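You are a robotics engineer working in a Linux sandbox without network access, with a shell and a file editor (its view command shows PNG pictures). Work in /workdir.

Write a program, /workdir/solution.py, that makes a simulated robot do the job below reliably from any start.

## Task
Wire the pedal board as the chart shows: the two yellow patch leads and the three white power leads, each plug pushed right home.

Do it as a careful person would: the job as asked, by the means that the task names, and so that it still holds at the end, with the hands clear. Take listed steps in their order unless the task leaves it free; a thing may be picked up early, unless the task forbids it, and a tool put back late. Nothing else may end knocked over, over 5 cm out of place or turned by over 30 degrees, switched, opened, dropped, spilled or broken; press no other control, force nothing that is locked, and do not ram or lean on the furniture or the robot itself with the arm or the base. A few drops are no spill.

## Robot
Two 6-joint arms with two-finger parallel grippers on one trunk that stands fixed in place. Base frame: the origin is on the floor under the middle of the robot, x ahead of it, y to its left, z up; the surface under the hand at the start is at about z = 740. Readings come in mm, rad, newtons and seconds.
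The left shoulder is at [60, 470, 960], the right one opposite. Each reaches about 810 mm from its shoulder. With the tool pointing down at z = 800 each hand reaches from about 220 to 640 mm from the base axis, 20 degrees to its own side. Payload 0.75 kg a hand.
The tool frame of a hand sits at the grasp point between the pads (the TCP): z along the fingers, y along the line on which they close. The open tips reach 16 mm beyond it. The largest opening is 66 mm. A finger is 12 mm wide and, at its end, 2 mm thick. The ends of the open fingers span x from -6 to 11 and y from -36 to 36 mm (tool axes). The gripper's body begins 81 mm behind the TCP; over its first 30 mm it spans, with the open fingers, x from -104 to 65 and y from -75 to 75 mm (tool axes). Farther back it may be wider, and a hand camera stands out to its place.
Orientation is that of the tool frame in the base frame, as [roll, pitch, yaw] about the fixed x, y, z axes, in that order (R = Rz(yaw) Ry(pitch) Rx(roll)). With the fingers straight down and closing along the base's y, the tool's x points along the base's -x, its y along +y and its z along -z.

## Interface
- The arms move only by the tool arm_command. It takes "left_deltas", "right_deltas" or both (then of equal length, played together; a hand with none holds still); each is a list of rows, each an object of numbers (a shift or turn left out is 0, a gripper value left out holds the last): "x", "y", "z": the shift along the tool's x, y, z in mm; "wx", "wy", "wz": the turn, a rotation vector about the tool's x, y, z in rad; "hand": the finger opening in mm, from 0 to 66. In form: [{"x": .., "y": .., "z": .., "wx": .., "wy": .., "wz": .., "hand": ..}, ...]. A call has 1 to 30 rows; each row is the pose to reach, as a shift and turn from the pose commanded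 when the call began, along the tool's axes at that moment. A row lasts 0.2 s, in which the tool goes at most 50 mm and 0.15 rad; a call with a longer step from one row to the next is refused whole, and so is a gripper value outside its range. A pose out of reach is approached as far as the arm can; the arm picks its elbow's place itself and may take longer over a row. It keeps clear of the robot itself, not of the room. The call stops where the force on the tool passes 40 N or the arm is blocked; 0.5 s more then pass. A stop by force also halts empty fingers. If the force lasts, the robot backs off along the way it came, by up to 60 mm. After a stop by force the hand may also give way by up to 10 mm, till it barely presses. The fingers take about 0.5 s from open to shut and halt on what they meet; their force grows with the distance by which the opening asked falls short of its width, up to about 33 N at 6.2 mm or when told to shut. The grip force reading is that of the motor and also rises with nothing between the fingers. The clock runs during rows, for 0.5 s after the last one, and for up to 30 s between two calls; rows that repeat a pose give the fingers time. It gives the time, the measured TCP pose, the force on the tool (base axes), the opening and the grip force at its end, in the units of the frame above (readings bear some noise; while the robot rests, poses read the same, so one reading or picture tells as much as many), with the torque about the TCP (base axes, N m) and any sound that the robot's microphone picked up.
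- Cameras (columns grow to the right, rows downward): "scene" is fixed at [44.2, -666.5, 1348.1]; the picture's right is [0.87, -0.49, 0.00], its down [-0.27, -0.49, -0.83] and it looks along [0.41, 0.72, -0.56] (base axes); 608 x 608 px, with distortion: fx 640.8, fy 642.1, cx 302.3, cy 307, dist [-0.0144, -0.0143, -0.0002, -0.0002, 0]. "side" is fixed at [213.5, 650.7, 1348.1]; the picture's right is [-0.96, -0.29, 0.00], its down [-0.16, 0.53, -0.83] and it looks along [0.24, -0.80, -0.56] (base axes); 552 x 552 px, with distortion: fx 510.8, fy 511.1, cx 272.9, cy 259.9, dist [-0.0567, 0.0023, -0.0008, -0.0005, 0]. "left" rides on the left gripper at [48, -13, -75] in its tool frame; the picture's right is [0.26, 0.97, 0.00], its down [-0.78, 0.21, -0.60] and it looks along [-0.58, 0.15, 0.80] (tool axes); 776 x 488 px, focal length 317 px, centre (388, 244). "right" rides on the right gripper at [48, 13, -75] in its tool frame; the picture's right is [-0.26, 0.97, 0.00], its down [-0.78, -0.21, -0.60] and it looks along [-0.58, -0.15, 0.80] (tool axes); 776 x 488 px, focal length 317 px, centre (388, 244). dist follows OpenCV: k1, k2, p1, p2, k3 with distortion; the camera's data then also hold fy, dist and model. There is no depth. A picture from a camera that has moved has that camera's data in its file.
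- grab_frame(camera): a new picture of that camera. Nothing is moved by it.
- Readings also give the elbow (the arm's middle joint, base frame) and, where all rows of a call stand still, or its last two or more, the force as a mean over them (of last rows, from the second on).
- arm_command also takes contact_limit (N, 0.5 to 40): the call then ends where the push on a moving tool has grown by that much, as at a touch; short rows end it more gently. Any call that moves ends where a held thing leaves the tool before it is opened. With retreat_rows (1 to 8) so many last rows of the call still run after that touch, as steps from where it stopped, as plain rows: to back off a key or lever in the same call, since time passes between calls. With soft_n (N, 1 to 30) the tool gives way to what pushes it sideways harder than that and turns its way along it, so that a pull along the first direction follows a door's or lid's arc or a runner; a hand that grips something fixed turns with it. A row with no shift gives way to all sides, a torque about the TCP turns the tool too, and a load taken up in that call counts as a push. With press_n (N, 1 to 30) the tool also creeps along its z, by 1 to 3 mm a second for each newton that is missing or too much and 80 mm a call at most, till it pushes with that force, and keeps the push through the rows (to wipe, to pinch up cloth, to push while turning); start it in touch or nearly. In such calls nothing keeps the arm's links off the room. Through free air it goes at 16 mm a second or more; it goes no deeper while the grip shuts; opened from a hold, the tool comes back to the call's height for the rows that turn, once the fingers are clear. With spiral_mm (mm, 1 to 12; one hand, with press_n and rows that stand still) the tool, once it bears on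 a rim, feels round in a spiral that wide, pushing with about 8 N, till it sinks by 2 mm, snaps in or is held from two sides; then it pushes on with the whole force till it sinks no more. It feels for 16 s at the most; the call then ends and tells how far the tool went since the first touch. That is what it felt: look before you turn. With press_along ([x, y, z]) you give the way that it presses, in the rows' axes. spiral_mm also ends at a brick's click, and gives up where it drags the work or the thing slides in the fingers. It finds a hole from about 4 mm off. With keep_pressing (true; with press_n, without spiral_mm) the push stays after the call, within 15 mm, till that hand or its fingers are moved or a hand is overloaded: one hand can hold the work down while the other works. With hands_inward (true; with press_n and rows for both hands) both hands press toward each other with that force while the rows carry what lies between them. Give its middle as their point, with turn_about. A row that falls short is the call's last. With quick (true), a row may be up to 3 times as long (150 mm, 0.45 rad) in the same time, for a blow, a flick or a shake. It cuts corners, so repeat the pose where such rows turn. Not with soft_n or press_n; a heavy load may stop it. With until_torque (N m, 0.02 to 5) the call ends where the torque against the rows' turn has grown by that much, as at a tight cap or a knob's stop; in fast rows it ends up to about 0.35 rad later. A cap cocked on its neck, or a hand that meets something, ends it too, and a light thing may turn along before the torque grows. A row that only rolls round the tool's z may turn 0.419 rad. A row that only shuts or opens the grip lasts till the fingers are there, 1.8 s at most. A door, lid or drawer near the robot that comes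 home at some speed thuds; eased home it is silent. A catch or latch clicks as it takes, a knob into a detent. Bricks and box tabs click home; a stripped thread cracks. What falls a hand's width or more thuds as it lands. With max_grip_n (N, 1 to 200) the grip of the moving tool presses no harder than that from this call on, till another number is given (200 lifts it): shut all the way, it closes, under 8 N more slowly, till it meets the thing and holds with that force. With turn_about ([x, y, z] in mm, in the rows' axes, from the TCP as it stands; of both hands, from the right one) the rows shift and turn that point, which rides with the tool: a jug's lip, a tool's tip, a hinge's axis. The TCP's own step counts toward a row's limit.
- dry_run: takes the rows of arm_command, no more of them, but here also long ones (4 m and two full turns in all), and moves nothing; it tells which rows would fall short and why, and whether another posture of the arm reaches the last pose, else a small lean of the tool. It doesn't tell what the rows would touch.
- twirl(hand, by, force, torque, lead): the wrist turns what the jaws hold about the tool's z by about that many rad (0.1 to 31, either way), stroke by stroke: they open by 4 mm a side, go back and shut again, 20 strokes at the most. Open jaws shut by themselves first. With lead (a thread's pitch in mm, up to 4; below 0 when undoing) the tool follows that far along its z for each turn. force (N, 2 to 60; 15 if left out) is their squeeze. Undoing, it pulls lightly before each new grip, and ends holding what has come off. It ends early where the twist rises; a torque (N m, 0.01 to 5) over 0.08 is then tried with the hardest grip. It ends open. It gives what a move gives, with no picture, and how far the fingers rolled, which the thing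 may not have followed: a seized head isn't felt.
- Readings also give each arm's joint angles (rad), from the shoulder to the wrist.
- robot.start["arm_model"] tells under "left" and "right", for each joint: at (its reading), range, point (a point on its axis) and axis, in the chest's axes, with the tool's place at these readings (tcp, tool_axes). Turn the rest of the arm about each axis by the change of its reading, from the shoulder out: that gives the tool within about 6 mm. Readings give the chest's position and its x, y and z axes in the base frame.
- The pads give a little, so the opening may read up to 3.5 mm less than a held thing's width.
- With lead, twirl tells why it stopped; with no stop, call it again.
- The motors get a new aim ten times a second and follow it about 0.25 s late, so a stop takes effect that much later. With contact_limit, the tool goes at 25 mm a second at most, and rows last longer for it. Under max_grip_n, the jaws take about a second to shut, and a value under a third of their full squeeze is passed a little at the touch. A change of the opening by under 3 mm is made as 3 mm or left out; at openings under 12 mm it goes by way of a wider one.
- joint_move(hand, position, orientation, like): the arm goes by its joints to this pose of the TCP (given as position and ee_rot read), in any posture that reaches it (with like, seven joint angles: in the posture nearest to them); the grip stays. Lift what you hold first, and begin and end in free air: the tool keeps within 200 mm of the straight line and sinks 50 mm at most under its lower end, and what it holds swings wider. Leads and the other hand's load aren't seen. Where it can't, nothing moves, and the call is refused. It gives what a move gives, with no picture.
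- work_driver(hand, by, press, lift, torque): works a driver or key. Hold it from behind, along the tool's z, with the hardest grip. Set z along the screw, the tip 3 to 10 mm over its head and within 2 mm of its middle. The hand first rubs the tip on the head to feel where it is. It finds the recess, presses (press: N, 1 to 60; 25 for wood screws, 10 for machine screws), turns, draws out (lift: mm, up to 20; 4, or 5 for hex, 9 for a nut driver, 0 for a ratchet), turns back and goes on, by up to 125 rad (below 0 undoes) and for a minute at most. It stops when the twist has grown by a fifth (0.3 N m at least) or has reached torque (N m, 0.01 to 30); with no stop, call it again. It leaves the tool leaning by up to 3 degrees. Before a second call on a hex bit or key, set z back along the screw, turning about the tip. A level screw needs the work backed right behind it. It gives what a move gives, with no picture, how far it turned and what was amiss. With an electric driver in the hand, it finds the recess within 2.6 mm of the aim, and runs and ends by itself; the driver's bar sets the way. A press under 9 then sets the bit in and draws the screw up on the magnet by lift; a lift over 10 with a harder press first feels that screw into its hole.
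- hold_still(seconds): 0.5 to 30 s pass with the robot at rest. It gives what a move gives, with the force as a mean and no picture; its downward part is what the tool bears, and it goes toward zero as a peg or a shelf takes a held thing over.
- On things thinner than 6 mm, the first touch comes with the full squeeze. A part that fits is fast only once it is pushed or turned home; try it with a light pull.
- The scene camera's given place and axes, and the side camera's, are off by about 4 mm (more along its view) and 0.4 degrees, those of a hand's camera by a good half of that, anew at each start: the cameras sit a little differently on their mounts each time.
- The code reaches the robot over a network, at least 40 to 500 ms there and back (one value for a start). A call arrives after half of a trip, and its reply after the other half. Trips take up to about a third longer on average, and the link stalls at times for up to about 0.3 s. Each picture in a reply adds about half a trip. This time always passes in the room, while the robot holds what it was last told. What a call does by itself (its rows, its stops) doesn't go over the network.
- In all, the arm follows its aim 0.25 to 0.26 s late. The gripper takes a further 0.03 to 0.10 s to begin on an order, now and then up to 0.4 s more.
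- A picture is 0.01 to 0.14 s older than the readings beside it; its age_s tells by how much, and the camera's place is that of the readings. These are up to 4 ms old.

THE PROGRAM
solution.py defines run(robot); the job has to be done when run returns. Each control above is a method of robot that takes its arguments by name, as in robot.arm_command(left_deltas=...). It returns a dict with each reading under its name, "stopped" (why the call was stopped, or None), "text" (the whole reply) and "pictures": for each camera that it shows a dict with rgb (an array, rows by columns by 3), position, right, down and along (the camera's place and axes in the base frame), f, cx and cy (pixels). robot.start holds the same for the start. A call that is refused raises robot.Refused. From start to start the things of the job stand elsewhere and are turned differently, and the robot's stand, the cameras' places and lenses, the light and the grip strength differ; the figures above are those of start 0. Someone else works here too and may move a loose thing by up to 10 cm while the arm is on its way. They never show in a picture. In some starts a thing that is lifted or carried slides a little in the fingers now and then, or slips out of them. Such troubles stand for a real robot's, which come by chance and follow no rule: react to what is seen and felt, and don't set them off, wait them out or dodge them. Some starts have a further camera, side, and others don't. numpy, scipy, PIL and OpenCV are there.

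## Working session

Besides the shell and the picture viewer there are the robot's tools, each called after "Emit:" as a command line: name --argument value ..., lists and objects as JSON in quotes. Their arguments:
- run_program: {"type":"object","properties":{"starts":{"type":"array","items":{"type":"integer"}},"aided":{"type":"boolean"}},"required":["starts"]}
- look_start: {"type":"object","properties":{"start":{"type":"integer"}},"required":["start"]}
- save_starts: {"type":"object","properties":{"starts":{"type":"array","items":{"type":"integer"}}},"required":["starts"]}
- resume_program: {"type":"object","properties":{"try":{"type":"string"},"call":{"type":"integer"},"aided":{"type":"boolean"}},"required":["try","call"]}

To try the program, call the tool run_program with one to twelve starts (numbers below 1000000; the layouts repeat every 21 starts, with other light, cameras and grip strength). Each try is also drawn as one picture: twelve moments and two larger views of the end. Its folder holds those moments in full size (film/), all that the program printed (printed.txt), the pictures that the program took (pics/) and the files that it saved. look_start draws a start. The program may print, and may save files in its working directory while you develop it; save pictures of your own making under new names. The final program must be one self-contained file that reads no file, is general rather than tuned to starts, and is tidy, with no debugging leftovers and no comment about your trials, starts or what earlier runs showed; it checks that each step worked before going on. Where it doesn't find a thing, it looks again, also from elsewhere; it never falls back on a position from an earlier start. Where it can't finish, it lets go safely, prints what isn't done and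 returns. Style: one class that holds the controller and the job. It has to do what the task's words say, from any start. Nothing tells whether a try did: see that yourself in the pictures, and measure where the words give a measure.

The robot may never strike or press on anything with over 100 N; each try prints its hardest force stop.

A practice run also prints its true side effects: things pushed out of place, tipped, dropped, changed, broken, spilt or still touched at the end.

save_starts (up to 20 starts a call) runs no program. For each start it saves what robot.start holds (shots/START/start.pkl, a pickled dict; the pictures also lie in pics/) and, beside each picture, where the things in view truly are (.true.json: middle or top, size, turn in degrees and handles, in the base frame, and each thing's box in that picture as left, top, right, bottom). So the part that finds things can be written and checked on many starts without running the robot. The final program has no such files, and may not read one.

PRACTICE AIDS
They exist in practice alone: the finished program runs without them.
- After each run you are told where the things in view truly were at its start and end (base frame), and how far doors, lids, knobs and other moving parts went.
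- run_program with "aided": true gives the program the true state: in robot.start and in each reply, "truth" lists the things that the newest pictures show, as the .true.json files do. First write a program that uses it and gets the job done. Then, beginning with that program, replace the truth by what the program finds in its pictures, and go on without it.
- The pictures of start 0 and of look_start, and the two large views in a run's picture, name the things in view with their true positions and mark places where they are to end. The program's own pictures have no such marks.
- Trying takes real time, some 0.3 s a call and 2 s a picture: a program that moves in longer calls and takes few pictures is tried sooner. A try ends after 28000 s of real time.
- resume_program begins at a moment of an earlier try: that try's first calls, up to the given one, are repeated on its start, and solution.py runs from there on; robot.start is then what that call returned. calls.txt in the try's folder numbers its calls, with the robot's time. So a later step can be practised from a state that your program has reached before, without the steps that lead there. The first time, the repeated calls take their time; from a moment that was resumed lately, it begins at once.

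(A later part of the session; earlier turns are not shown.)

```bash
cd /workdir && ls && wc -l job.py dev.py && sed -n 1,330p job.py
```

```text
a10.py
a11.py
a4.py
a5.py
a6.py
a7.py
a8.py
a9.py
c1.py
dev.py
e1.py
e10.py
e11.py
e12.py
e2.py
e3.py
e4.py
e5.py
e6.py
e7.py
e8.py
e9.py
ed.py
gn.py
job.py
kin.py
lay.py
lg.py
mont.py
old
ov.sh
p1.py
pics
rp.py
runs
s1.py
shots
solution.py
start0
t1.py
t2.py
t3.py
t4.py
t5.py
t6.py
tmp
trk.py
v.py
 1075 job.py
  107 dev.py
 1182 total
"""Wires the pedal board: finds the leads with the hand cameras and pushes every plug home."""
from functools import lru_cache
from itertools import permutations
from types import SimpleNamespace

import cv2
import numpy as np
from numpy.linalg import inv, norm
from scipy.optimize import linear_sum_assignment
from scipy.spatial.transform import Rotation

HANDS = ('left', 'right')
SIDE = {'left': 1, 'right': -1}
JOINTS = [0, 1, 3, 4, 5, 6]
EX, EY, EZ = np.eye(3)
STIFFNESS = np.array([65, 400, 330, 100, 150, 30.])  # N m a rad
UPPER_ARM, FOREARM, WRIST, CRANK = 305.9, 300., 200., .1974

# Board frame: origin in the middle of the row of sockets, x into the board, y left, z up (mm).
TOP, TABLE = 24.6, -46.0
BOXES = {'FUZZ': (195, 38.5, (200, 45, 40), ('IN', '9 V', 'OUT')),
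         'POWER': (65, 58, (50, 50, 52), ('9 V', '12 V', '18 V')),
         'CHORUS': (-65, 65, (60, 150, 70), ('IN', '18 V', 'OUT')),
         'DELAY': (-195, 51, (45, 90, 185), ('IN', '12 V', 'OUT'))}
LABELS = {'IN': (11.5, 1.23, .1), '9 V': (18.3, 1.23, -.2), 'OUT': (26.1, 1.045, .4),
          '12 V': (25.3, 1.045, .2), '18 V': (25.3, 1.045, .2)}
SCALE = 3.0
GRIPPER = np.array([[x, y * side, z, 1] for x, y, z in ((-104, 75, -81), (65, 75, -81), (65, 75, -111), (22, 45, -40),
                                                        (-20, 45, -40), (0, 15, 16)) for side in (-1, 1)])
VIEWS = [(-145, 200), (-145, 70), (-145, -70), (-145, -200), (-100, -270), (-90, -135), (-90, 0), (-90, 135),
         (-100, 270), (-210, 160), (-210, 0), (-210, -160)]
TILTS = np.radians([0, 10, 20, 30, 40, 50])
ROLLS = np.radians([0, -10, 10, -20, 20, -30, 30])
AIMS = [(0, 0), (0, 0), (0, 2), (0, -2), (2, 0), (-2, 0), (2, 2), (-2, -2), (-2, 2), (2, -2)]
WIRING = {'yellow': [('FUZZ OUT', 'CHORUS IN'), ('CHORUS OUT', 'DELAY IN')],
          'white': [('FUZZ 9 V', 'POWER 9 V'), ('POWER 12 V', 'DELAY 12 V'), ('POWER 18 V', 'CHORUS 18 V')]}
SOCKETS = {f'{name} {label}': box[0] + 40. - 40 * k for name, box in BOXES.items() for k, label in enumerate(box[3])}

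# Plug frame: origin in the middle of the body's front face, x toward the tip.
BODY = {'white': 25.9, 'yellow': 26.3}
ROUNDING = {'white': (.7, .4), 'yellow': (1., .5)}
RADIUS = {'white': 5.5, 'yellow': 7.0}
TIP = {'white': 9.0, 'yellow': 30.0}
SLEEVE_END, CABLE = 41., 335.
RELAY = 4.
STEPS = 36
STILL = 3.
FLUSH = .5
PROBE = {'white': 13, 'yellow': 10}

# Layout of the estimated state: board pose, then for each arm the lasting and the passing
# errors of its joint readings and the error of its camera mount.
BOARD = np.arange(4)
LASTING = {'left': np.arange(4, 10), 'right': np.arange(22, 28)}
PASSING = {h: i + 6 for h, i in LASTING.items()}
MOUNT = {h: i + 12 for h, i in LASTING.items()}


def frame(turn=np.eye(3), place=(0, 0, 0)):
    pose = np.eye(4)
    pose[:3, :3], pose[:3, 3] = turn, place
    return pose


def rot(vector):
    return cv2.Rodrigues(np.asarray(vector, float))[0]


def twist(start, end):
    """Shift and rotation vector from one pose to another, in the axes that both are given in."""
    return np.r_[end[:3, 3] - start[:3, 3], Rotation.from_matrix(end[:3, :3] @ start[:3, :3].T).as_rotvec()]


def moved(pose, step):
    return frame(rot(step[3:]) @ pose[:3, :3], pose[:3, 3] + step[:3])


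def unit(vectors):
    return vectors / (norm(vectors, axis=-1, keepdims=True) + 1e-9)


def shifted(pose, x=0., y=0., z=0.):
    return frame(pose[:3, :3], pose[:3, 3] + [x, y, z])


class Setback(Exception):
    """A step did not work; it may be tried again."""


class PedalBoardWirer:
    def __init__(self, robot):
        self.robot = robot
        self.chest = frame(place=robot.start['chest position'])
        self.landmarks = self.draw_landmarks()
        self.state = np.zeros(40)
        spread = np.r_[300, 300, 5, .3, np.tile(np.r_[[.02] * 3, [.04] * 3, [.001] * 6, [2] * 3, [.005] * 3], 2)]
        self.cov = np.diag(spread ** 2)
        self.plugs, self.arms, self.snapped = [], {}, False
        for hand in HANDS:
            model = {k: np.array(v, float) for k, v in robot.start['arm_model'][hand].items()}
            self.arms[hand] = arm = SimpleNamespace(
                axes=unit(model['axis'][JOINTS]), points=model['point'][JOINTS], zero=model['at'][JOINTS],
                limits=model['range'][JOINTS].T,
                tool=frame(Rotation.from_matrix(model['tool_axes'].T).as_matrix(), model['tcp']),
                plug=None, hold=None, tilt=0., roll=0., sighted=False, fixed=False, anchored=False,
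                lag=np.array([[-2.5, -31, -14.5, -4.5, -1.5, -5], [1.5, -5, -3.5, 1.5, 3.5, 2.5]]) / 1000)
        self.note(robot.start)
        for hand, arm in self.arms.items():
            arm.command, arm.aim = self.read_pose(hand), arm.q
            arm.mount = inv(arm.command) @ self.given_pose(robot.start['pictures'][hand])

    # ---------------------------------------------------------------- kinematics

    def note(self, reading):
        """Keep a reply; the finely read position sharpens the coarsely read joint angles."""
        self.reading = reading
        self.snapped |= 'snap' in str(reading.get('heard'))
        for hand, arm in self.arms.items():
            q = np.array(reading[hand + '_joint angles'])[JOINTS]
            pose, jac = self.chain(hand, q)
            arm.q = q + jac[:3].T @ np.linalg.solve(jac[:3] @ jac[:3].T + 4e3 * np.eye(3),
                                                    reading[hand + '_position'] - pose[:3, 3])

    def read_pose(self, hand):
        turn = Rotation.from_euler('xyz', self.reading[hand + '_ee_rot']).as_matrix()
        return frame(turn, self.reading[hand + '_position'])

    @staticmethod
    def given_pose(picture):
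        axes = np.array([picture['right'], picture['down'], picture['along']]).T
        return frame(Rotation.from_matrix(axes).as_matrix(), picture['position'])

    def chain(self, hand, q):
        """Tool pose and Jacobian in the base frame."""
        arm, pose, axes, points = self.arms[hand], self.chest, [], []
        for axis, point, angle in zip(arm.axes, arm.points, q - arm.zero):
            axes.append(pose[:3, :3] @ axis)
            points.append(pose[:3, :3] @ point + pose[:3, 3])
            turn = rot(axis * angle)
            pose = pose @ frame(turn, point - turn @ point)
        pose = pose @ arm.tool
        return pose, np.c_[np.cross(axes, pose[:3, 3] - np.array(points)), axes].T

    def inverse(self, hand, pose, q):
        weight = np.r_[1, 1, 1, 200, 200, 200]
        for _ in range(30):
            here, jac = self.chain(hand, q)
            miss, jac = twist(here, pose) * weight, jac * weight[:, None]
            if norm(miss) < .03:
                break
            step = np.linalg.solve(jac.T @ jac + 30 * np.eye(6), jac.T @ miss)
            q = np.clip(q + step / max(1, abs(step).max() / .4), *self.arms[hand].limits)
        return q, norm(miss)

    def posture(self, hand, pose):
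        """Joint angles, elbow up, for this pose of the board frame; the arm is stretched if it is too far off."""
        pose, side = self.board() @ pose, SIDE[hand]
        reach = pose[:3, 3] - WRIST * pose[:3, 2] - self.chest[:3, 3] - self.arms[hand].points[1]
        swing, slope = np.arctan2(reach[1], reach[0]), np.arccos(reach[2] / norm(reach))
        far = min(norm(reach), UPPER_ARM + FOREARM - 1)
        upper = slope - np.arccos((UPPER_ARM ** 2 + far ** 2 - FOREARM ** 2) / (2 * UPPER_ARM * far)) - CRANK
        fore = slope + np.arccos((FOREARM ** 2 + far ** 2 - UPPER_ARM ** 2) / (2 * FOREARM * far))
        wrist = (rot(swing * EZ) @ rot(fore * EY)).T @ pose[:3, :3]
        roll, spin = np.arctan2(wrist[1, 2], wrist[0, 2]), np.arctan2(wrist[2, 1], -wrist[2, 0])
        spin += 2 * np.pi * round((swing - np.arctan2(-pose[0, 1], pose[1, 1]) - roll - spin) / (2 * np.pi))
        return np.array([-side * swing, upper, fore - upper, -side * roll, np.arccos(wrist[2, 2]), -side * spin])

    def board(self, state=None):
        state = self.state if state is None else state
        return frame(rot(state[3] * EZ), state[:3] + [530, 40, 786])

    def tool(self, hand, state=None):
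        """Best estimate of the true tool pose in the board frame."""
        state = self.state if state is None else state
        q = self.arms[hand].q + state[LASTING[hand]] + state[PASSING[hand]]
        return inv(self.board(state)) @ self.chain(hand, q)[0]

    def mount(self, hand, state=None):
        return moved(self.arms[hand].mount, (self.state if state is None else state)[MOUNT[hand]])

    def camera(self, hand, state=None):
        return self.tool(hand, state) @ self.mount(hand, state)

    @staticmethod
    def posed(place, tilt):
        """Tool pose with the fingers leaning forward by tilt from straight down (rad)."""
        return frame(rot(-tilt * EY) @ np.diag([-1., 1, -1]), place)

    # ---------------------------------------------------------------- motion

    def play(self, hand, poses, opening=None):
        """Command these poses of the base frame in turn; False if the robot stopped short."""
        arm, path = self.arms[hand], []
        for last, pose in zip([arm.command] + poses, poses):
            step = twist(last, pose)
            count = int(max(norm(step[:3]) / 48, norm(step[3:]) / .14)) + 1
            path += [moved(last, step * (k + 1) / count) for k in range(count)]
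        for first in range(0, len(path), 30):
            rows = []
            for pose in path[first:first + 30]:
                step = twist(np.eye(4), inv(arm.command) @ pose)
                rows.append(dict(zip(('x', 'y', 'z', 'wx', 'wy', 'wz'), map(float, step))))
                if opening is not None:
                    rows[-1]['hand'] = float(opening)
            before = arm.q
            self.note(self.robot.arm_command(**{hand + '_deltas': rows}))
            self.age(hand, abs(arm.q - before))
            arm.command = pose
            if self.reading['stopped'] or 'out of reach' in self.reading['text']:
                arm.command, arm.aim, arm.anchored = self.read_pose(hand), arm.q, False
                return False
        return True

    def anchor(self, hand):
        """Command an absolute pose, so that the relative commands start from a known one."""
        arm = self.arms[hand]
        goal = shifted(self.read_pose(hand), z=15)
        self.note(self.robot.joint_move(hand=hand, position=list(map(float, goal[:3, 3])),
                                        orientation=list(self.reading[hand + '_ee_rot']),
                                        like=list(self.reading[hand + '_joint angles'])))
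        arm.command, arm.aim, arm.anchored = goal, self.inverse(hand, goal, arm.q)[0], True

    def age(self, hand, travel):
        """Widen the estimate after a move."""
        lasting, passing = LASTING[hand], PASSING[hand]
        keep = np.exp(-travel / .05) * .9
        self.state[passing] *= keep
        self.cov[passing] *= keep[:, None]
        self.cov[:, passing] *= keep
        self.cov[passing, passing] += .0007 ** 2 * (1 - keep ** 2)
        self.cov[lasting, lasting] += .002 ** 2 * travel

    def go(self, hand, *goals, opening=None, stride=25., insist=False):
        """Move the true tool in straight lines through these poses of the board frame."""
        arm = self.arms[hand]
        error = self.state[LASTING[hand]] + self.state[PASSING[hand]]
        q = held = start = arm.q
        here, poses, aim, way = self.tool(hand), [], arm.aim, np.zeros(6)
        for goal in goals:
            step = twist(here, goal)
            count = int(max(norm(step[:3]) / stride, norm(step[3:]) / min(.1, stride / 200))) + 1
            for k in range(1, count + 1):
                q = self.inverse(hand, self.board() @ moved(here, step * k / count), q + error)[0] - error
                due = abs(q - held) > .0012
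                way = np.where(due, np.sign(q - held), way)
                held = np.where(due, q, held)
                aim = np.where(way != 0, q + np.where(way > 0, arm.lag[1], arm.lag[0]), aim)
                poses.append(self.chain(hand, aim)[0])
            here = goal
        arm.aim = aim
        if not self.play(hand, poses + poses[-1:], opening):
            raise Setback(self.reading['stopped'] or 'the arm cannot follow')
        if norm(twist(self.tool(hand), here)[:3]) > 25:
            raise Setback('the arm did not get there')
        lag = self.inverse(hand, arm.command, arm.q)[0] - arm.q
        arm.way = way
        for j in np.flatnonzero((insist | (abs(arm.q - start) > .004)) & (way != 0)):
            side = int(way[j] > 0)
            arm.lag[side, j] += .4 * np.clip(lag[j] - arm.lag[side, j], -.008, .008)

    def grip(self, hand, opening, rows=2):
        self.play(hand, [self.arms[hand].command] * rows, opening)
        return self.reading[hand + '_grip_width']

    # ---------------------------------------------------------------- estimation

    @staticmethod
    def project(camera, points, lens=np.array([317.2, 387.5, 243.5])):
        seen = (points - camera[:3, 3]) @ camera[:3, :3]
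        return lens[0] * seen[..., :2] / np.maximum(seen[..., 2:], 1) + lens[1:]

    @staticmethod
    def refine(misses, prior, cov, guess, free, sigma, gate):
        """Robust iterated Kalman update; misses(x) has a row (px) for each measured point."""
        x, info = guess.copy(), inv(cov)
        for k in range(9):
            miss = misses(x)
            if k % 3 == 0:
                jac = np.zeros(miss.shape + x.shape)
                for i in free:
                    jac[..., i] = (misses(x + 1e-5 * np.eye(len(x))[i]) - miss) / 1e-5
            weight = 1 / (sigma * (1 + (norm(miss, axis=1) / max(.8, gate * .6 ** k)) ** 2)) ** 2
            weighted = (jac * weight[:, None, None]).reshape(-1, len(x)).T
            normal = weighted @ jac.reshape(-1, len(x)) + info
            x = x - np.linalg.solve(normal, weighted @ miss.ravel() + info @ (x - prior))
        cov = inv(normal)
        return x, (cov + cov.T) / 2, norm(misses(x), axis=1)

    # ---------------------------------------------------------------- seeing the board

    @staticmethod
    def draw_word(text, width, height, stroke):
        parts = []
        for letter in text:
            glyph = np.zeros((120, 140), np.uint8)
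            cv2.putText(glyph, letter, (15, 100), cv2.FONT_HERSHEY_SIMPLEX, 3.2, 255, stroke, cv2.LINE_AA)
            if letter == '1':
                cv2.line(glyph, (33, 98), (68, 98), 255, stroke - 2)
            x, y, w, h = cv2.boundingRect(glyph)
            parts.append(cv2.resize(glyph[y:y + h, x:x + w], (w, 80)) if w else np.zeros((80, 20), np.uint8))
            parts.append(np.zeros((80, 9), np.uint8))
        size = round(width * SCALE), round(height * SCALE)
        word = cv2.resize(np.hstack(parts[:-1]), size, interpolation=cv2.INTER_AREA)
        return np.pad(word, int(2 * SCALE)).astype(np.float32)

    @staticmethod
    def draw_socket(jack, on_colour):
        size = int(19 * SCALE)
        y, x = (np.mgrid[:size * 4, :size * 4] + .5) / 4 / SCALE - size / SCALE / 2
        r = np.hypot(x, y)
        if jack:
            face = (np.maximum(abs(y), abs(y) / 2 + abs(x) * .866) < 6.85) * (r > 3.7) - .1 * (r < 3.7)
        else:
            face = (abs(r - 3.65) < .35) - .1 * on_colour * (r < 6.2)
        return cv2.resize(face.astype(np.float32) * 255, (size, size), interpolation=cv2.INTER_AREA)

    def draw_landmarks(self):
        """The print on the boxes as (middle, direction of the print's down, picture)."""
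        marks = []
        for name, (middle, width, _, labels) in BOXES.items():
            marks.append((np.array([36.3, middle - .3, TOP]), -EX, self.draw_word(name, width, 20.8, 25)))
            for k, label in enumerate(labels):
                y, (width, grown, shift) = middle + 40 - 40 * k, LABELS[label]
                on_top = self.draw_word(label, width * grown, 8.7 * grown + .4, 12)
                marks += [(np.array([10.7, y - shift, TOP]), -EX, on_top),
                          (np.array([0, y - shift, 15.8]), -EZ, self.draw_word(label, width, 8.7, 12)),
                          (y * EY, -EZ, self.draw_socket('V' not in label, name != 'POWER'))]
        return marks

    @staticmethod
```

```bash
cd /workdir && sed -n 330,720p job.py
```

```text
    @staticmethod
    def rectify(image, camera, middle, right, down, size, scale, lens=np.array([317.2, 387.5, 243.5])):
        """Square-on view of a patch of a plane, at scale px a mm."""
        matrix = np.array([[lens[0], 0, lens[1]], [0, lens[0], lens[2]], [0, 0, 1]])
        corner = middle - (right * (size[0] - 1) + down * (size[1] - 1)) / 2 / scale
        warp = matrix @ camera[:3, :3].T @ np.c_[right / scale, down / scale, corner - camera[:3, 3]]
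        return cv2.warpPerspective(image, warp, size, flags=cv2.INTER_LINEAR | cv2.WARP_INVERSE_MAP)

    @staticmethod
    def peak(before, at, after):
        return np.clip((before - after) / 2 / np.minimum(before - 2 * at + after, -1e-9), -1, 1)

    def match_landmarks(self, grey, camera, reach):
        """Rows of x, y, z, column, row for the landmarks found within reach (mm) of their expected place."""
        found, pad = [], int(reach * SCALE)
        for middle, down, template in self.landmarks:
            h, w = template.shape
            half = np.array([[1, 1], [1, -1], [-1, 1], [-1, -1]]) * [w / SCALE / 2 - 1, h / SCALE / 2 - 1]
            corners = self.project(camera, middle + half @ np.array([EY, down]))
            sight = camera[:3, 3] - middle
            facing = np.cross(EY, down) @ unit(sight)
            if facing < .2 or (corners < 0).any() or (corners >= grey.shape[::-1]).any():
                continue
            patch = self.rectify(grey, camera, middle, -EY, down, (w + 2 * pad, h + 2 * pad), SCALE)
            blur = .7 * norm(sight) / 317.2 * SCALE
            soft = cv2.GaussianBlur(template, (0, 0), blur, sigmaY=blur / max(facing, .3))
            score = cv2.matchTemplate(patch, soft, cv2.TM_CCOEFF_NORMED)
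            _, best, _, (x, y) = cv2.minMaxLoc(score)
            if best > .6 and 0 < x < 2 * pad and 0 < y < 2 * pad and patch[y:y + h, x:x + w].std() > 3:
                dx, dy = x + self.peak(*score[y, x - 1:x + 2]) - pad, y + self.peak(*score[y - 1:y + 2, x]) - pad
                found.append(np.r_[middle, self.project(camera, middle + (dy * down - dx * EY) / SCALE)])
        return np.array(found)

    def track(self, hand, rgb, reaches, guess):
        """Fit the state to the print on the boxes; gives the number of good matches, state and covariance."""
        grey, free = rgb.min(2).astype(np.float32), np.r_[BOARD, LASTING[hand], PASSING[hand], MOUNT[hand]]
        for reach in reaches:
            found = self.match_landmarks(grey, self.camera(hand, guess), reach)
            if len(found) < 2:
                return 0, self.state, self.cov
            guess, cov, miss = self.refine(lambda x: self.project(self.camera(hand, x), found[:, :3]) - found[:, 3:],
                                           self.state, self.cov, guess, free, .35, 3 * reach)
        return int((miss < 1).sum()), guess, cov

    def draw_box(self, name, scale):
        middle, _, colour, _ = BOXES[name]
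        top = np.full((int(62 * SCALE), int(130 * SCALE), 3), 45, np.float32)
        top[:, int(7 * SCALE):int(123 * SCALE)] = colour
        for place, _, word in self.landmarks:
            if place[2] == TOP and abs(place[1] - middle) < 60:
                h, w = word.shape
                row, column = int((62 - place[0]) * SCALE - h / 2), int((middle - place[1] + 65) * SCALE - w / 2)
                patch = top[row:row + h, column:column + w]
                patch += (235 - patch) * word[..., None] / 255
        small = cv2.resize(top, None, fx=scale / SCALE, fy=scale / SCALE, interpolation=cv2.INTER_AREA)
        return cv2.GaussianBlur(small, (0, 0), 1)

    def search_board(self, hand, rgb):
        """Look for the tops of the boxes anywhere on the table and track the likeliest places."""
        scale, size, middle, places = .5, (500, 200), np.array([570, 0, 786 + TOP]), []
        camera, image = self.board() @ self.camera(hand), cv2.GaussianBlur(rgb, (0, 0), 1).astype(np.float32)
        boxes = {name: self.draw_box(name, scale) for name in BOXES}
        for yaw in np.radians(np.arange(-20, 21, 5)):
            turn = rot(yaw * EZ)
            view = self.rectify(image, camera, middle, -turn @ EY, -turn @ EX, size, scale)
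            for name, box in boxes.items():
                _, score, _, (x, y) = cv2.minMaxLoc(cv2.matchTemplate(view, box, cv2.TM_CCOEFF_NORMED))
                offset = np.array([y + (box.shape[0] - size[1]) / 2, x + (box.shape[1] - size[0]) / 2, 0]) / scale
                origin = middle - turn @ (offset + [31, BOXES[name][0], TOP])
                places.append((score, np.r_[origin - [530, 40, 786], yaw, self.state[4:]]))
        best = 0, self.state, self.cov
        for _, guess in sorted(places, key=lambda place: -place[0])[:5]:
            best = max(best, self.track(hand, rgb, (10, 6, 3, 2), guess), key=lambda fit: fit[0])
            if best[0] >= 14:
                break
        return best

    def doubt_board(self, shift):
        self.cov[BOARD, BOARD] += np.array([shift, shift, 0, shift / 200]) ** 2

    def find_board(self, hand, rgb):
        """Search the whole picture for the board, which may have been moved."""
        before, cov, arm = self.board(), self.cov.copy(), self.arms[hand]
        if arm.sighted:
            self.doubt_board(60)
        count, state, spread = self.search_board(hand, rgb)
        if count < 7:
            self.cov = cov
            return False
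        self.state, self.cov, arm.sighted = state, spread, True
        change = inv(self.board()) @ before
        for plug in self.loose():
            plug.pose = np.r_[(change @ np.r_[plug.pose[:3], 1])[:3], plug.pose[3] + np.arcsin(change[1, 0]), 0]
        return True

    def look(self, hand, expected=0):
        """Take a picture and let the board in it correct the estimate; under so many landmarks, search for it."""
        arm, rgb = self.arms[hand], self.robot.grab_frame(camera=hand)['pictures'][hand]['rgb']
        count, state, cov = self.track(hand, rgb, (9, 4, 2) if expected else (5, 2), self.state)
        self.matches = count
        arm.fixed = count >= max(2, expected) and arm.sighted
        if arm.fixed:
            self.state, self.cov = state, cov
        elif expected:
            arm.fixed = self.find_board(hand, rgb)
        return rgb

    # ---------------------------------------------------------------- seeing fingers and plugs

    def find_edges(self, image, points, normals, reach, floor):
        """For each point, the nearby place along its normal where the image falls most steeply."""
        steps = np.arange(-reach - 1, reach + 1.01, .5)
        where = (points[:, None] + normals[:, None] * steps[:, None]).astype(np.float32)
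        values = cv2.remap(image, where[..., 0], where[..., 1], cv2.INTER_LINEAR, borderMode=cv2.BORDER_REPLICATE)
        fall, steps = values[:, :-2] - values[:, 2:], steps[1:-1]
        k = np.argmax((fall * np.exp(-.5 * (steps / reach) ** 2))[:, 1:-1], 1) + 1
        before, at, after = (fall[np.arange(len(k)), k + d] for d in (-1, 0, 1))
        return points + normals * (steps[k] + .5 * self.peak(before, at, after))[:, None], at > floor

    def fit_outline(self, outline, image, floor, prior, cov, free, reaches, sigma):
        """Fit outline(x), image points and their outward normals, to the edges of a bright thing."""
        x, spread, good = prior, cov, np.zeros(1, bool)
        for reach in reaches:
            points, normals = outline(x)
            edges, good = self.find_edges(image, points, normals, reach, floor)
            if good.sum() < 8:
                return prior, cov, 0.
            x, spread, miss = self.refine(lambda y: ((outline(y)[0] - edges) * normals).sum(1, keepdims=True)[good],
                                          prior, cov, x, free, sigma, 2 * reach)
        return x, spread, (miss < .9).sum() / len(good)

    def fit_fingers(self, hand, rgb):
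        """Correct the camera's mount by the outline of the fingertips."""
        corners = np.array([[-11.3, 2.6, -12], [-1.5, 0, 16], [8.3, 0, 16], [8.3, 2.6, 16], [12.4, 10.9, -4]])
        corners[:, 1] += .505 * self.reading[hand + '_grip_width']
        edges = [(corners[a] * [1, side, 1], (corners[a + 1] - corners[a]) * [1, side, 1], side, t)
                 for side in (-1, 1) for a in (0, 1, 3) for t in np.linspace(.1, .9, 8 if a == 1 else 14)]
        start, along, side, t = map(np.array, zip(*edges))
        points = start + along * t[:, None]

        def outline(x):
            camera = self.mount(hand, x)
            seen = self.project(camera, points)
            tangent = unit(self.project(camera, points + .01 * along) - seen)
            return seen, tangent[:, ::-1] * [1, -1] * side[:, None]

        image = cv2.GaussianBlur(-np.sqrt(rgb.max(2).astype(np.float32)), (0, 0), .8)
        state, cov, share = self.fit_outline(outline, image, .4, self.state, self.cov, MOUNT[hand],
                                             (16, 16, 10, 5, 3, 2), 1.5)
        if share > .5:
            self.state, self.cov = state, cov
        return share

    @staticmethod
    def plug_colour(rgb, kind):
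        """Picture that is bright where the colour is that of such a plug."""
        red, green, blue = cv2.split(rgb.astype(np.float32))
        warm = np.minimum(red, green)
        return cv2.GaussianBlur(np.minimum(warm, blue) if kind == 'white' else warm - blue, (0, 0), .6)

    def plug_outline(self, camera, kind, front, axis, grown=0.):
        """Image points round a plug's body and their outward normals; front and axis may be stacks."""
        front, axis = front[..., None, :], axis[..., None, :]
        across = unit(np.cross(axis, camera[:3, 3] - front))
        near = np.cross(across, axis)
        s = np.linspace(0, BODY[kind], 14)[1:-1, None]
        angle = np.radians([12, 24, 36, 48, 132, 144, 156, 168])[:, None]
        parts = [(front - s * axis + side * RADIUS[kind] * across, axis + 0 * s) for side in (-1, 1)]
        for end, angles in ((1, np.r_[angle, np.radians([[66], [82], [98], [114]])]), (-1, angle)):
            rounding = ROUNDING[kind][end < 0]
            middle = front - axis * (rounding if end > 0 else BODY[kind] - rounding)
            bulge = -near * np.sign(((camera[:3, 3] - middle) * axis).sum(-1, keepdims=True) * end)
            parts.append((middle + (RADIUS[kind] - rounding) * (np.cos(angles) * across + np.sin(angles) * bulge),
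                          np.cos(angles) * bulge - np.sin(angles) * across))
        points, along = (np.concatenate(part, -2) for part in zip(*parts))
        seen = self.project(camera, points)
        normals = unit(self.project(camera, points + .01 * along) - seen)[..., ::-1] * [1, -1]
        outward = ((seen - self.project(camera, front - BODY[kind] / 2 * axis)) * normals).sum(-1, keepdims=True)
        normals *= np.sign(outward)
        local = (points - camera[:3, 3]) @ camera[:3, :3]
        slant = np.hypot(1, (normals * local[..., :2] / local[..., 2:]).sum(-1, keepdims=True))
        margin = np.repeat([0, *ROUNDING[kind]], [24, 12, 8])[:, None] + grown
        return seen + normals * margin * 317.2 / local[..., 2:] * slant, normals

    @staticmethod
    def heading(yaw, pitch=0.):
        return np.stack([np.cos(yaw) * np.cos(pitch), np.sin(yaw) * np.cos(pitch), np.sin(pitch) + 0 * yaw], -1)

    def fit_plug(self, camera, image, kind, guess, spread, reaches):
        """Fit x, y, z, yaw and pitch of a plug; gives them and the share of the outline that was seen."""
        prior = np.r_[guess, 0.]

        def outline(x):
            seen, normals = self.plug_outline(camera, kind, x[:3], self.heading(x[3], x[4]))
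            return seen + normals * x[5], normals

        x, _, share = self.fit_outline(outline, image, 10, prior, np.diag(np.r_[spread, .3] ** 2), range(6),
                                       reaches, .5)
        return x[:5], share

    def find_plugs(self, camera, image, kind):
        """Plugs of this kind that lie on the table before the board."""
        def mean(points):
            where = points.astype(np.float32)
            return cv2.remap(image, where[..., 0], where[..., 1], cv2.INTER_LINEAR, borderValue=np.nan).mean(1)

        def on_axis(front, axis, first, last):
            return mean(self.project(camera, front[:, None] + axis[:, None] * np.linspace(first, last, 8)[:, None]))

        level = TABLE + RADIUS[kind]
        middle, size = np.array([-185, 0, level]), (900, 350)
        view = self.rectify(image, camera, middle, -EY, -EX, size, 1.)
        view = cv2.morphologyEx(view, cv2.MORPH_TOPHAT, np.ones((29, 29), np.uint8))
        thick = cv2.erode(view, cv2.getStructuringElement(cv2.MORPH_ELLIPSE, (7, 7)))
        thick = cv2.GaussianBlur(thick, (0, 0), 3)
        rows, columns = np.nonzero((thick > 12) & (thick == cv2.dilate(thick, np.ones((11, 11), np.uint8))))
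        plugs = []
        for k in np.argsort(-thick[rows, columns])[:24]:
            centre = middle + [(size[1] - 1) / 2 - rows[k], (size[0] - 1) / 2 - columns[k], 0]
            yaw, slide = (a.ravel() for a in np.meshgrid(np.radians(np.arange(0, 360, 8)), np.arange(4, 24, 3.)))
            axis = self.heading(yaw)
            front = centre + axis * slide[:, None]
            inside, outside = (mean(self.plug_outline(camera, kind, front, axis, grown)[0]) for grown in (-2, 2.5))
            score = np.nan_to_num(inside - outside + .3 * (on_axis(front, axis, -30, -42) - on_axis(front, axis, 3, 15)))
            best = np.argmax(score)
            if score[best] < 60:
                continue
            pose, share = self.fit_plug(camera, image, kind, np.r_[front[best], yaw[best], 0],
                                        [3, 3, .3, .15, .01], (4, 2))
            body, sleeve, pin = (on_axis(pose[None, :3], self.heading(pose[None, 3]), *part)[0]
                                 for part in ((-22, -5), (-33, -40), (6, 13)))
            if share > .6 and sleeve > max(.55 * body, pin) and pose[0] < -8:
                plugs.append(SimpleNamespace(kind=kind, pose=pose, share=share, score=score[best]))
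        return plugs

    def see_seated(self, camera, image, plug):
        """Measure how far a plug stands out of its socket, if it is in plain view."""
        for out in np.arange(0, TIP[plug.kind], 7):
            pose, share = self.fit_plug(camera, image, plug.kind, self.home(plug) - [out, 0, 0, 0, 0],
                                        [3, .5, .3, .02, .02], (6, 4, 2))
            if share > .9:
                plug.gap = FLUSH - pose[0]
                return

    def distinct(self, plugs):
        kept = []
        for plug in sorted(plugs, key=lambda plug: -plug.score * plug.share):
            if all(norm(self.plug_middle(plug.pose) - self.plug_middle(other.pose)) > 10 for other in kept):
                kept.append(plug)
        return kept

    def plug_middle(self, pose):
        return pose[:3] - 13 * self.heading(pose[3], pose[4])

    @staticmethod
    def plug_frame(pose):
        return frame(rot(pose[3] * EZ) @ rot(-pose[4] * EY), pose[:3])

    # ---------------------------------------------------------------- planning

    def strain(self, hand, pose):
        """How awkward this pose of the board frame is for the arm; infinite if it is of no use."""
        q, corners = self.posture(hand, pose) - self.state[LASTING[hand]], GRIPPER @ pose.T
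        hits = ((corners[:, 0] > -3) & (corners[:, 2] < 45) & (abs(corners[:, 1]) < 280)).any()
        if hits or corners[:6, 2].min() < TABLE + 5:
            return np.inf
        if q[1] > 1.17 or q[2] < .42 or abs(q[3]) > 2.2 or q[4] < .24 or abs(q[5]) > 2.9:
            return np.inf
        excess = np.maximum(0, [q[1] - 1.05, .9 - q[2], q[3], .5 - q[4]])
        return excess ** 2 @ [60, 4, .5, 12]

    def reachable(self, hand, pose):
        """The pose, drawn toward the arm's shoulder as far as needed."""
        shoulder = (inv(self.board()) @ self.chest @ np.r_[self.arms[hand].points[1], 1])[:3]
        step = 15 * unit((shoulder - pose[:3, 3]) * [1, 1, 0])
        for _ in range(25):
            if self.strain(hand, pose) < 1.2:
                break
            pose = shifted(pose, *step)
        return pose

    def grasp_pose(self, kind, pose, tilt, up=0., roll=0.):
        """Tool pose round the plug's body, with the fingertips level with its underside."""
        back = max(14, 14 + 16 * np.sin(tilt) - 8.3 * np.cos(tilt))
        rise = 16 * np.cos(tilt) + 8.3 * np.sin(tilt) - RADIUS[kind] - back * np.sin(pose[4]) + up
        return frame(rot(pose[3] * EZ) @ rot(roll * EX), pose[:3]) @ self.posed([-back, 0, rise], tilt)

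    def grasp_costs(self, kind, pose):
        """Strain for each hand (rows) and tilt (columns) of holding a plug in this pose."""
        return np.array([[self.strain(hand, self.grasp_pose(kind, pose, tilt)) for tilt in TILTS] for hand in HANDS])

    def seat_costs(self, hand, kind, socket, tilt):
        """Strain for each roll about the plug's axis of pushing it into this socket."""
        seat = np.array([0, SOCKETS[socket], 0, 0, 0])
        poses = [self.grasp_pose(kind, seat, tilt, 0, roll) for roll in ROLLS]
        low = [max(0, -(GRIPPER[:6] @ pose[2]).min()) for pose in poses]
        return np.array([2 * self.strain(hand, pose) for pose in poses]) + abs(ROLLS) + np.array(low) / 30

    def socket_costs(self, kind, socket):
        costs = [[self.seat_costs(hand, kind, socket, tilt).min() for tilt in TILTS] for hand in HANDS]
        return costs + np.array([np.inf, 2, .6, .1, 0, .5])

    def loose(self, kind=None):
        return [plug for plug in self.plugs if not plug.seated and kind in (None, plug.kind)]

    def pair(self, kind, found):
        """The likeliest leads among these plugs, each with its left plug first, and the worst mismatch."""
        def mismatch(a, b):
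            gap = b.pose[:3] - a.pose[:3]
            return abs(norm(gap) - 48) + abs(gap @ self.heading(a.pose[3])) + 50 * (1 - np.cos(a.pose[3] - b.pose[3]))

        plugs = [plug for plug in found if plug.kind == kind and plug.share > .75][:8]
        table = {(i, k): mismatch(plugs[i], plugs[k]) for i, k in permutations(range(len(plugs)), 2)}
        ways = [list(zip(order[::2], order[1::2])) for order in permutations(range(len(plugs)), 2 * len(WIRING[kind]))]
        if not ways:
            return None, np.inf
        best = min(ways, key=lambda way: sum(map(table.get, way)))
        return [sorted((plugs[i], plugs[k]), key=lambda plug: -plug.pose[1]) for i, k in best], max(map(table.get, best))

    def assign(self, kind, leads):
        """Give each lead the sockets that are easiest for it."""
        sockets = {name: self.socket_costs(kind, name) for pair in WIRING[kind] for name in pair}
        grasps = {id(plug): self.grasp_costs(kind, plug.pose) for lead in leads for plug in lead}

        def effort(lead, pair):
            ways = [abs(plug.pose[1] - SOCKETS[name]) for plug, name in zip(lead, pair)]
            return min(ways) / 50 + max(ways) / 200 + sum(
                min((grasps[id(plug)] + sockets[name]).min(), sockets[name].min() + RELAY, 10)
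                for plug, name in zip(lead, pair))

        for lead, pair in zip(leads, min(permutations(WIRING[kind]), key=lambda pairs: sum(map(effort, leads, pairs)))):
            for plug, partner, name in zip(lead, lead[::-1], pair):
                plug.partner, plug.socket, plug.seated, plug.gap = partner, name, False, None
                plug.slack, plug.turns = STILL, 0
                self.plugs.append(plug)

    def course(self, first, last):
        """Likely course in plan of a lead whose plugs have these poses."""
        ways = self.heading(np.array([first[3], last[3]]))[:, :2]
        rears = np.array([first[:2], last[:2]]) - SLEEVE_END * ways
        pulls = rears - .62 * np.sqrt(max(CABLE ** 2 - norm(rears[0] - rears[1]) ** 2, 100)) * ways
        t = np.linspace(0, 1, 40)[:, None]
        cable = (1 - t) ** 3 * rears[0] + 3 * t * (1 - t) * ((1 - t) * pulls[0] + t * pulls[1]) + t ** 3 * rears[1]
        return np.r_[np.linspace(first[:2], rears[0], 5), cable, np.linspace(rears[1], last[:2], 5)]

    def crowding(self, points, pose):
        """How much these points of a lead are in the way of grasping and lifting a plug; 1 is right over it."""
        body, pin = (norm(points - (pose[:3] + ahead * self.heading(pose[3]))[:2], axis=1).min() for ahead in (-13, 12))
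        return max(max(0, 1 - body / 45) ** 2, .5 * max(0, 1 - pin / 35) ** 2)

    @staticmethod
    def home(plug):
        return np.array([0, SOCKETS[plug.socket], 0, 0, 0])

    def next_plug(self):
        """First plug of the order in which the cables come to hang over the fewest loose plugs."""
        fewest = min(plug.turns // 3 for plug in self.loose())
        plugs = [plug for plug in self.loose() if plug.turns // 3 == fewest]
        cover, partners = np.zeros((len(plugs), 2, len(plugs))), []
        for i, plug in enumerate(plugs):
            partners.append(next((k for k, other in enumerate(plugs) if other is plug.partner), None))
            for both, end in enumerate((plug.partner.pose, self.home(plug.partner))):
                points = self.course(self.home(plug), end)
                cover[i, both] = [self.crowding(points, other.pose) * (other is not plug) for other in plugs]
            if partners[i] is not None:
                side = np.sign(SOCKETS[plug.socket] - SOCKETS[plug.partner.socket])
                cover[i, 0, partners[i]] = .05 + max(0, 1 - side * (SOCKETS[plug.socket] - plug.partner.pose[1]) / 90) ** 2

        @lru_cache(None)
        def best(left):
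            options = []
            for i in left:
                rest = tuple(k for k in left if k != i)
                waiting = sum(partners[k] not in rest for k in rest)
                options.append((cover[i, int(partners[i] not in left), list(rest)].sum() + .03 * waiting + best(rest)[0], i))
            return min(options, default=(0, None))

        return plugs[best(tuple(range(len(plugs))))[1]]

    def staging(self, plug, grasps, sockets):
        """Where to lay a plug that no arm can take to its socket at once; gives that pose and the costs."""
        points = np.vstack([self.course(other.pose, other.partner.pose) for other in self.plugs
                            if other is not plug and other.partner is not plug])
        spots = []
        for x in (-70, -100, -130, -160):
            for y in np.arange(-260, 261, 15.):
                span = y - plug.partner.pose[1]
                pose = np.array([x, y, TABLE + RADIUS[plug.kind], np.radians(np.clip(.28 * span, -60, 60)), 0])
                cost = (abs(y - plug.pose[1]) + abs(y - SOCKETS[plug.socket]) - x / 2) / 200
                spots.append((cost + 6 * self.crowding(points, pose) + max(0, abs(span) - 220) / 20, pose))
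        best = np.inf, None, None
```

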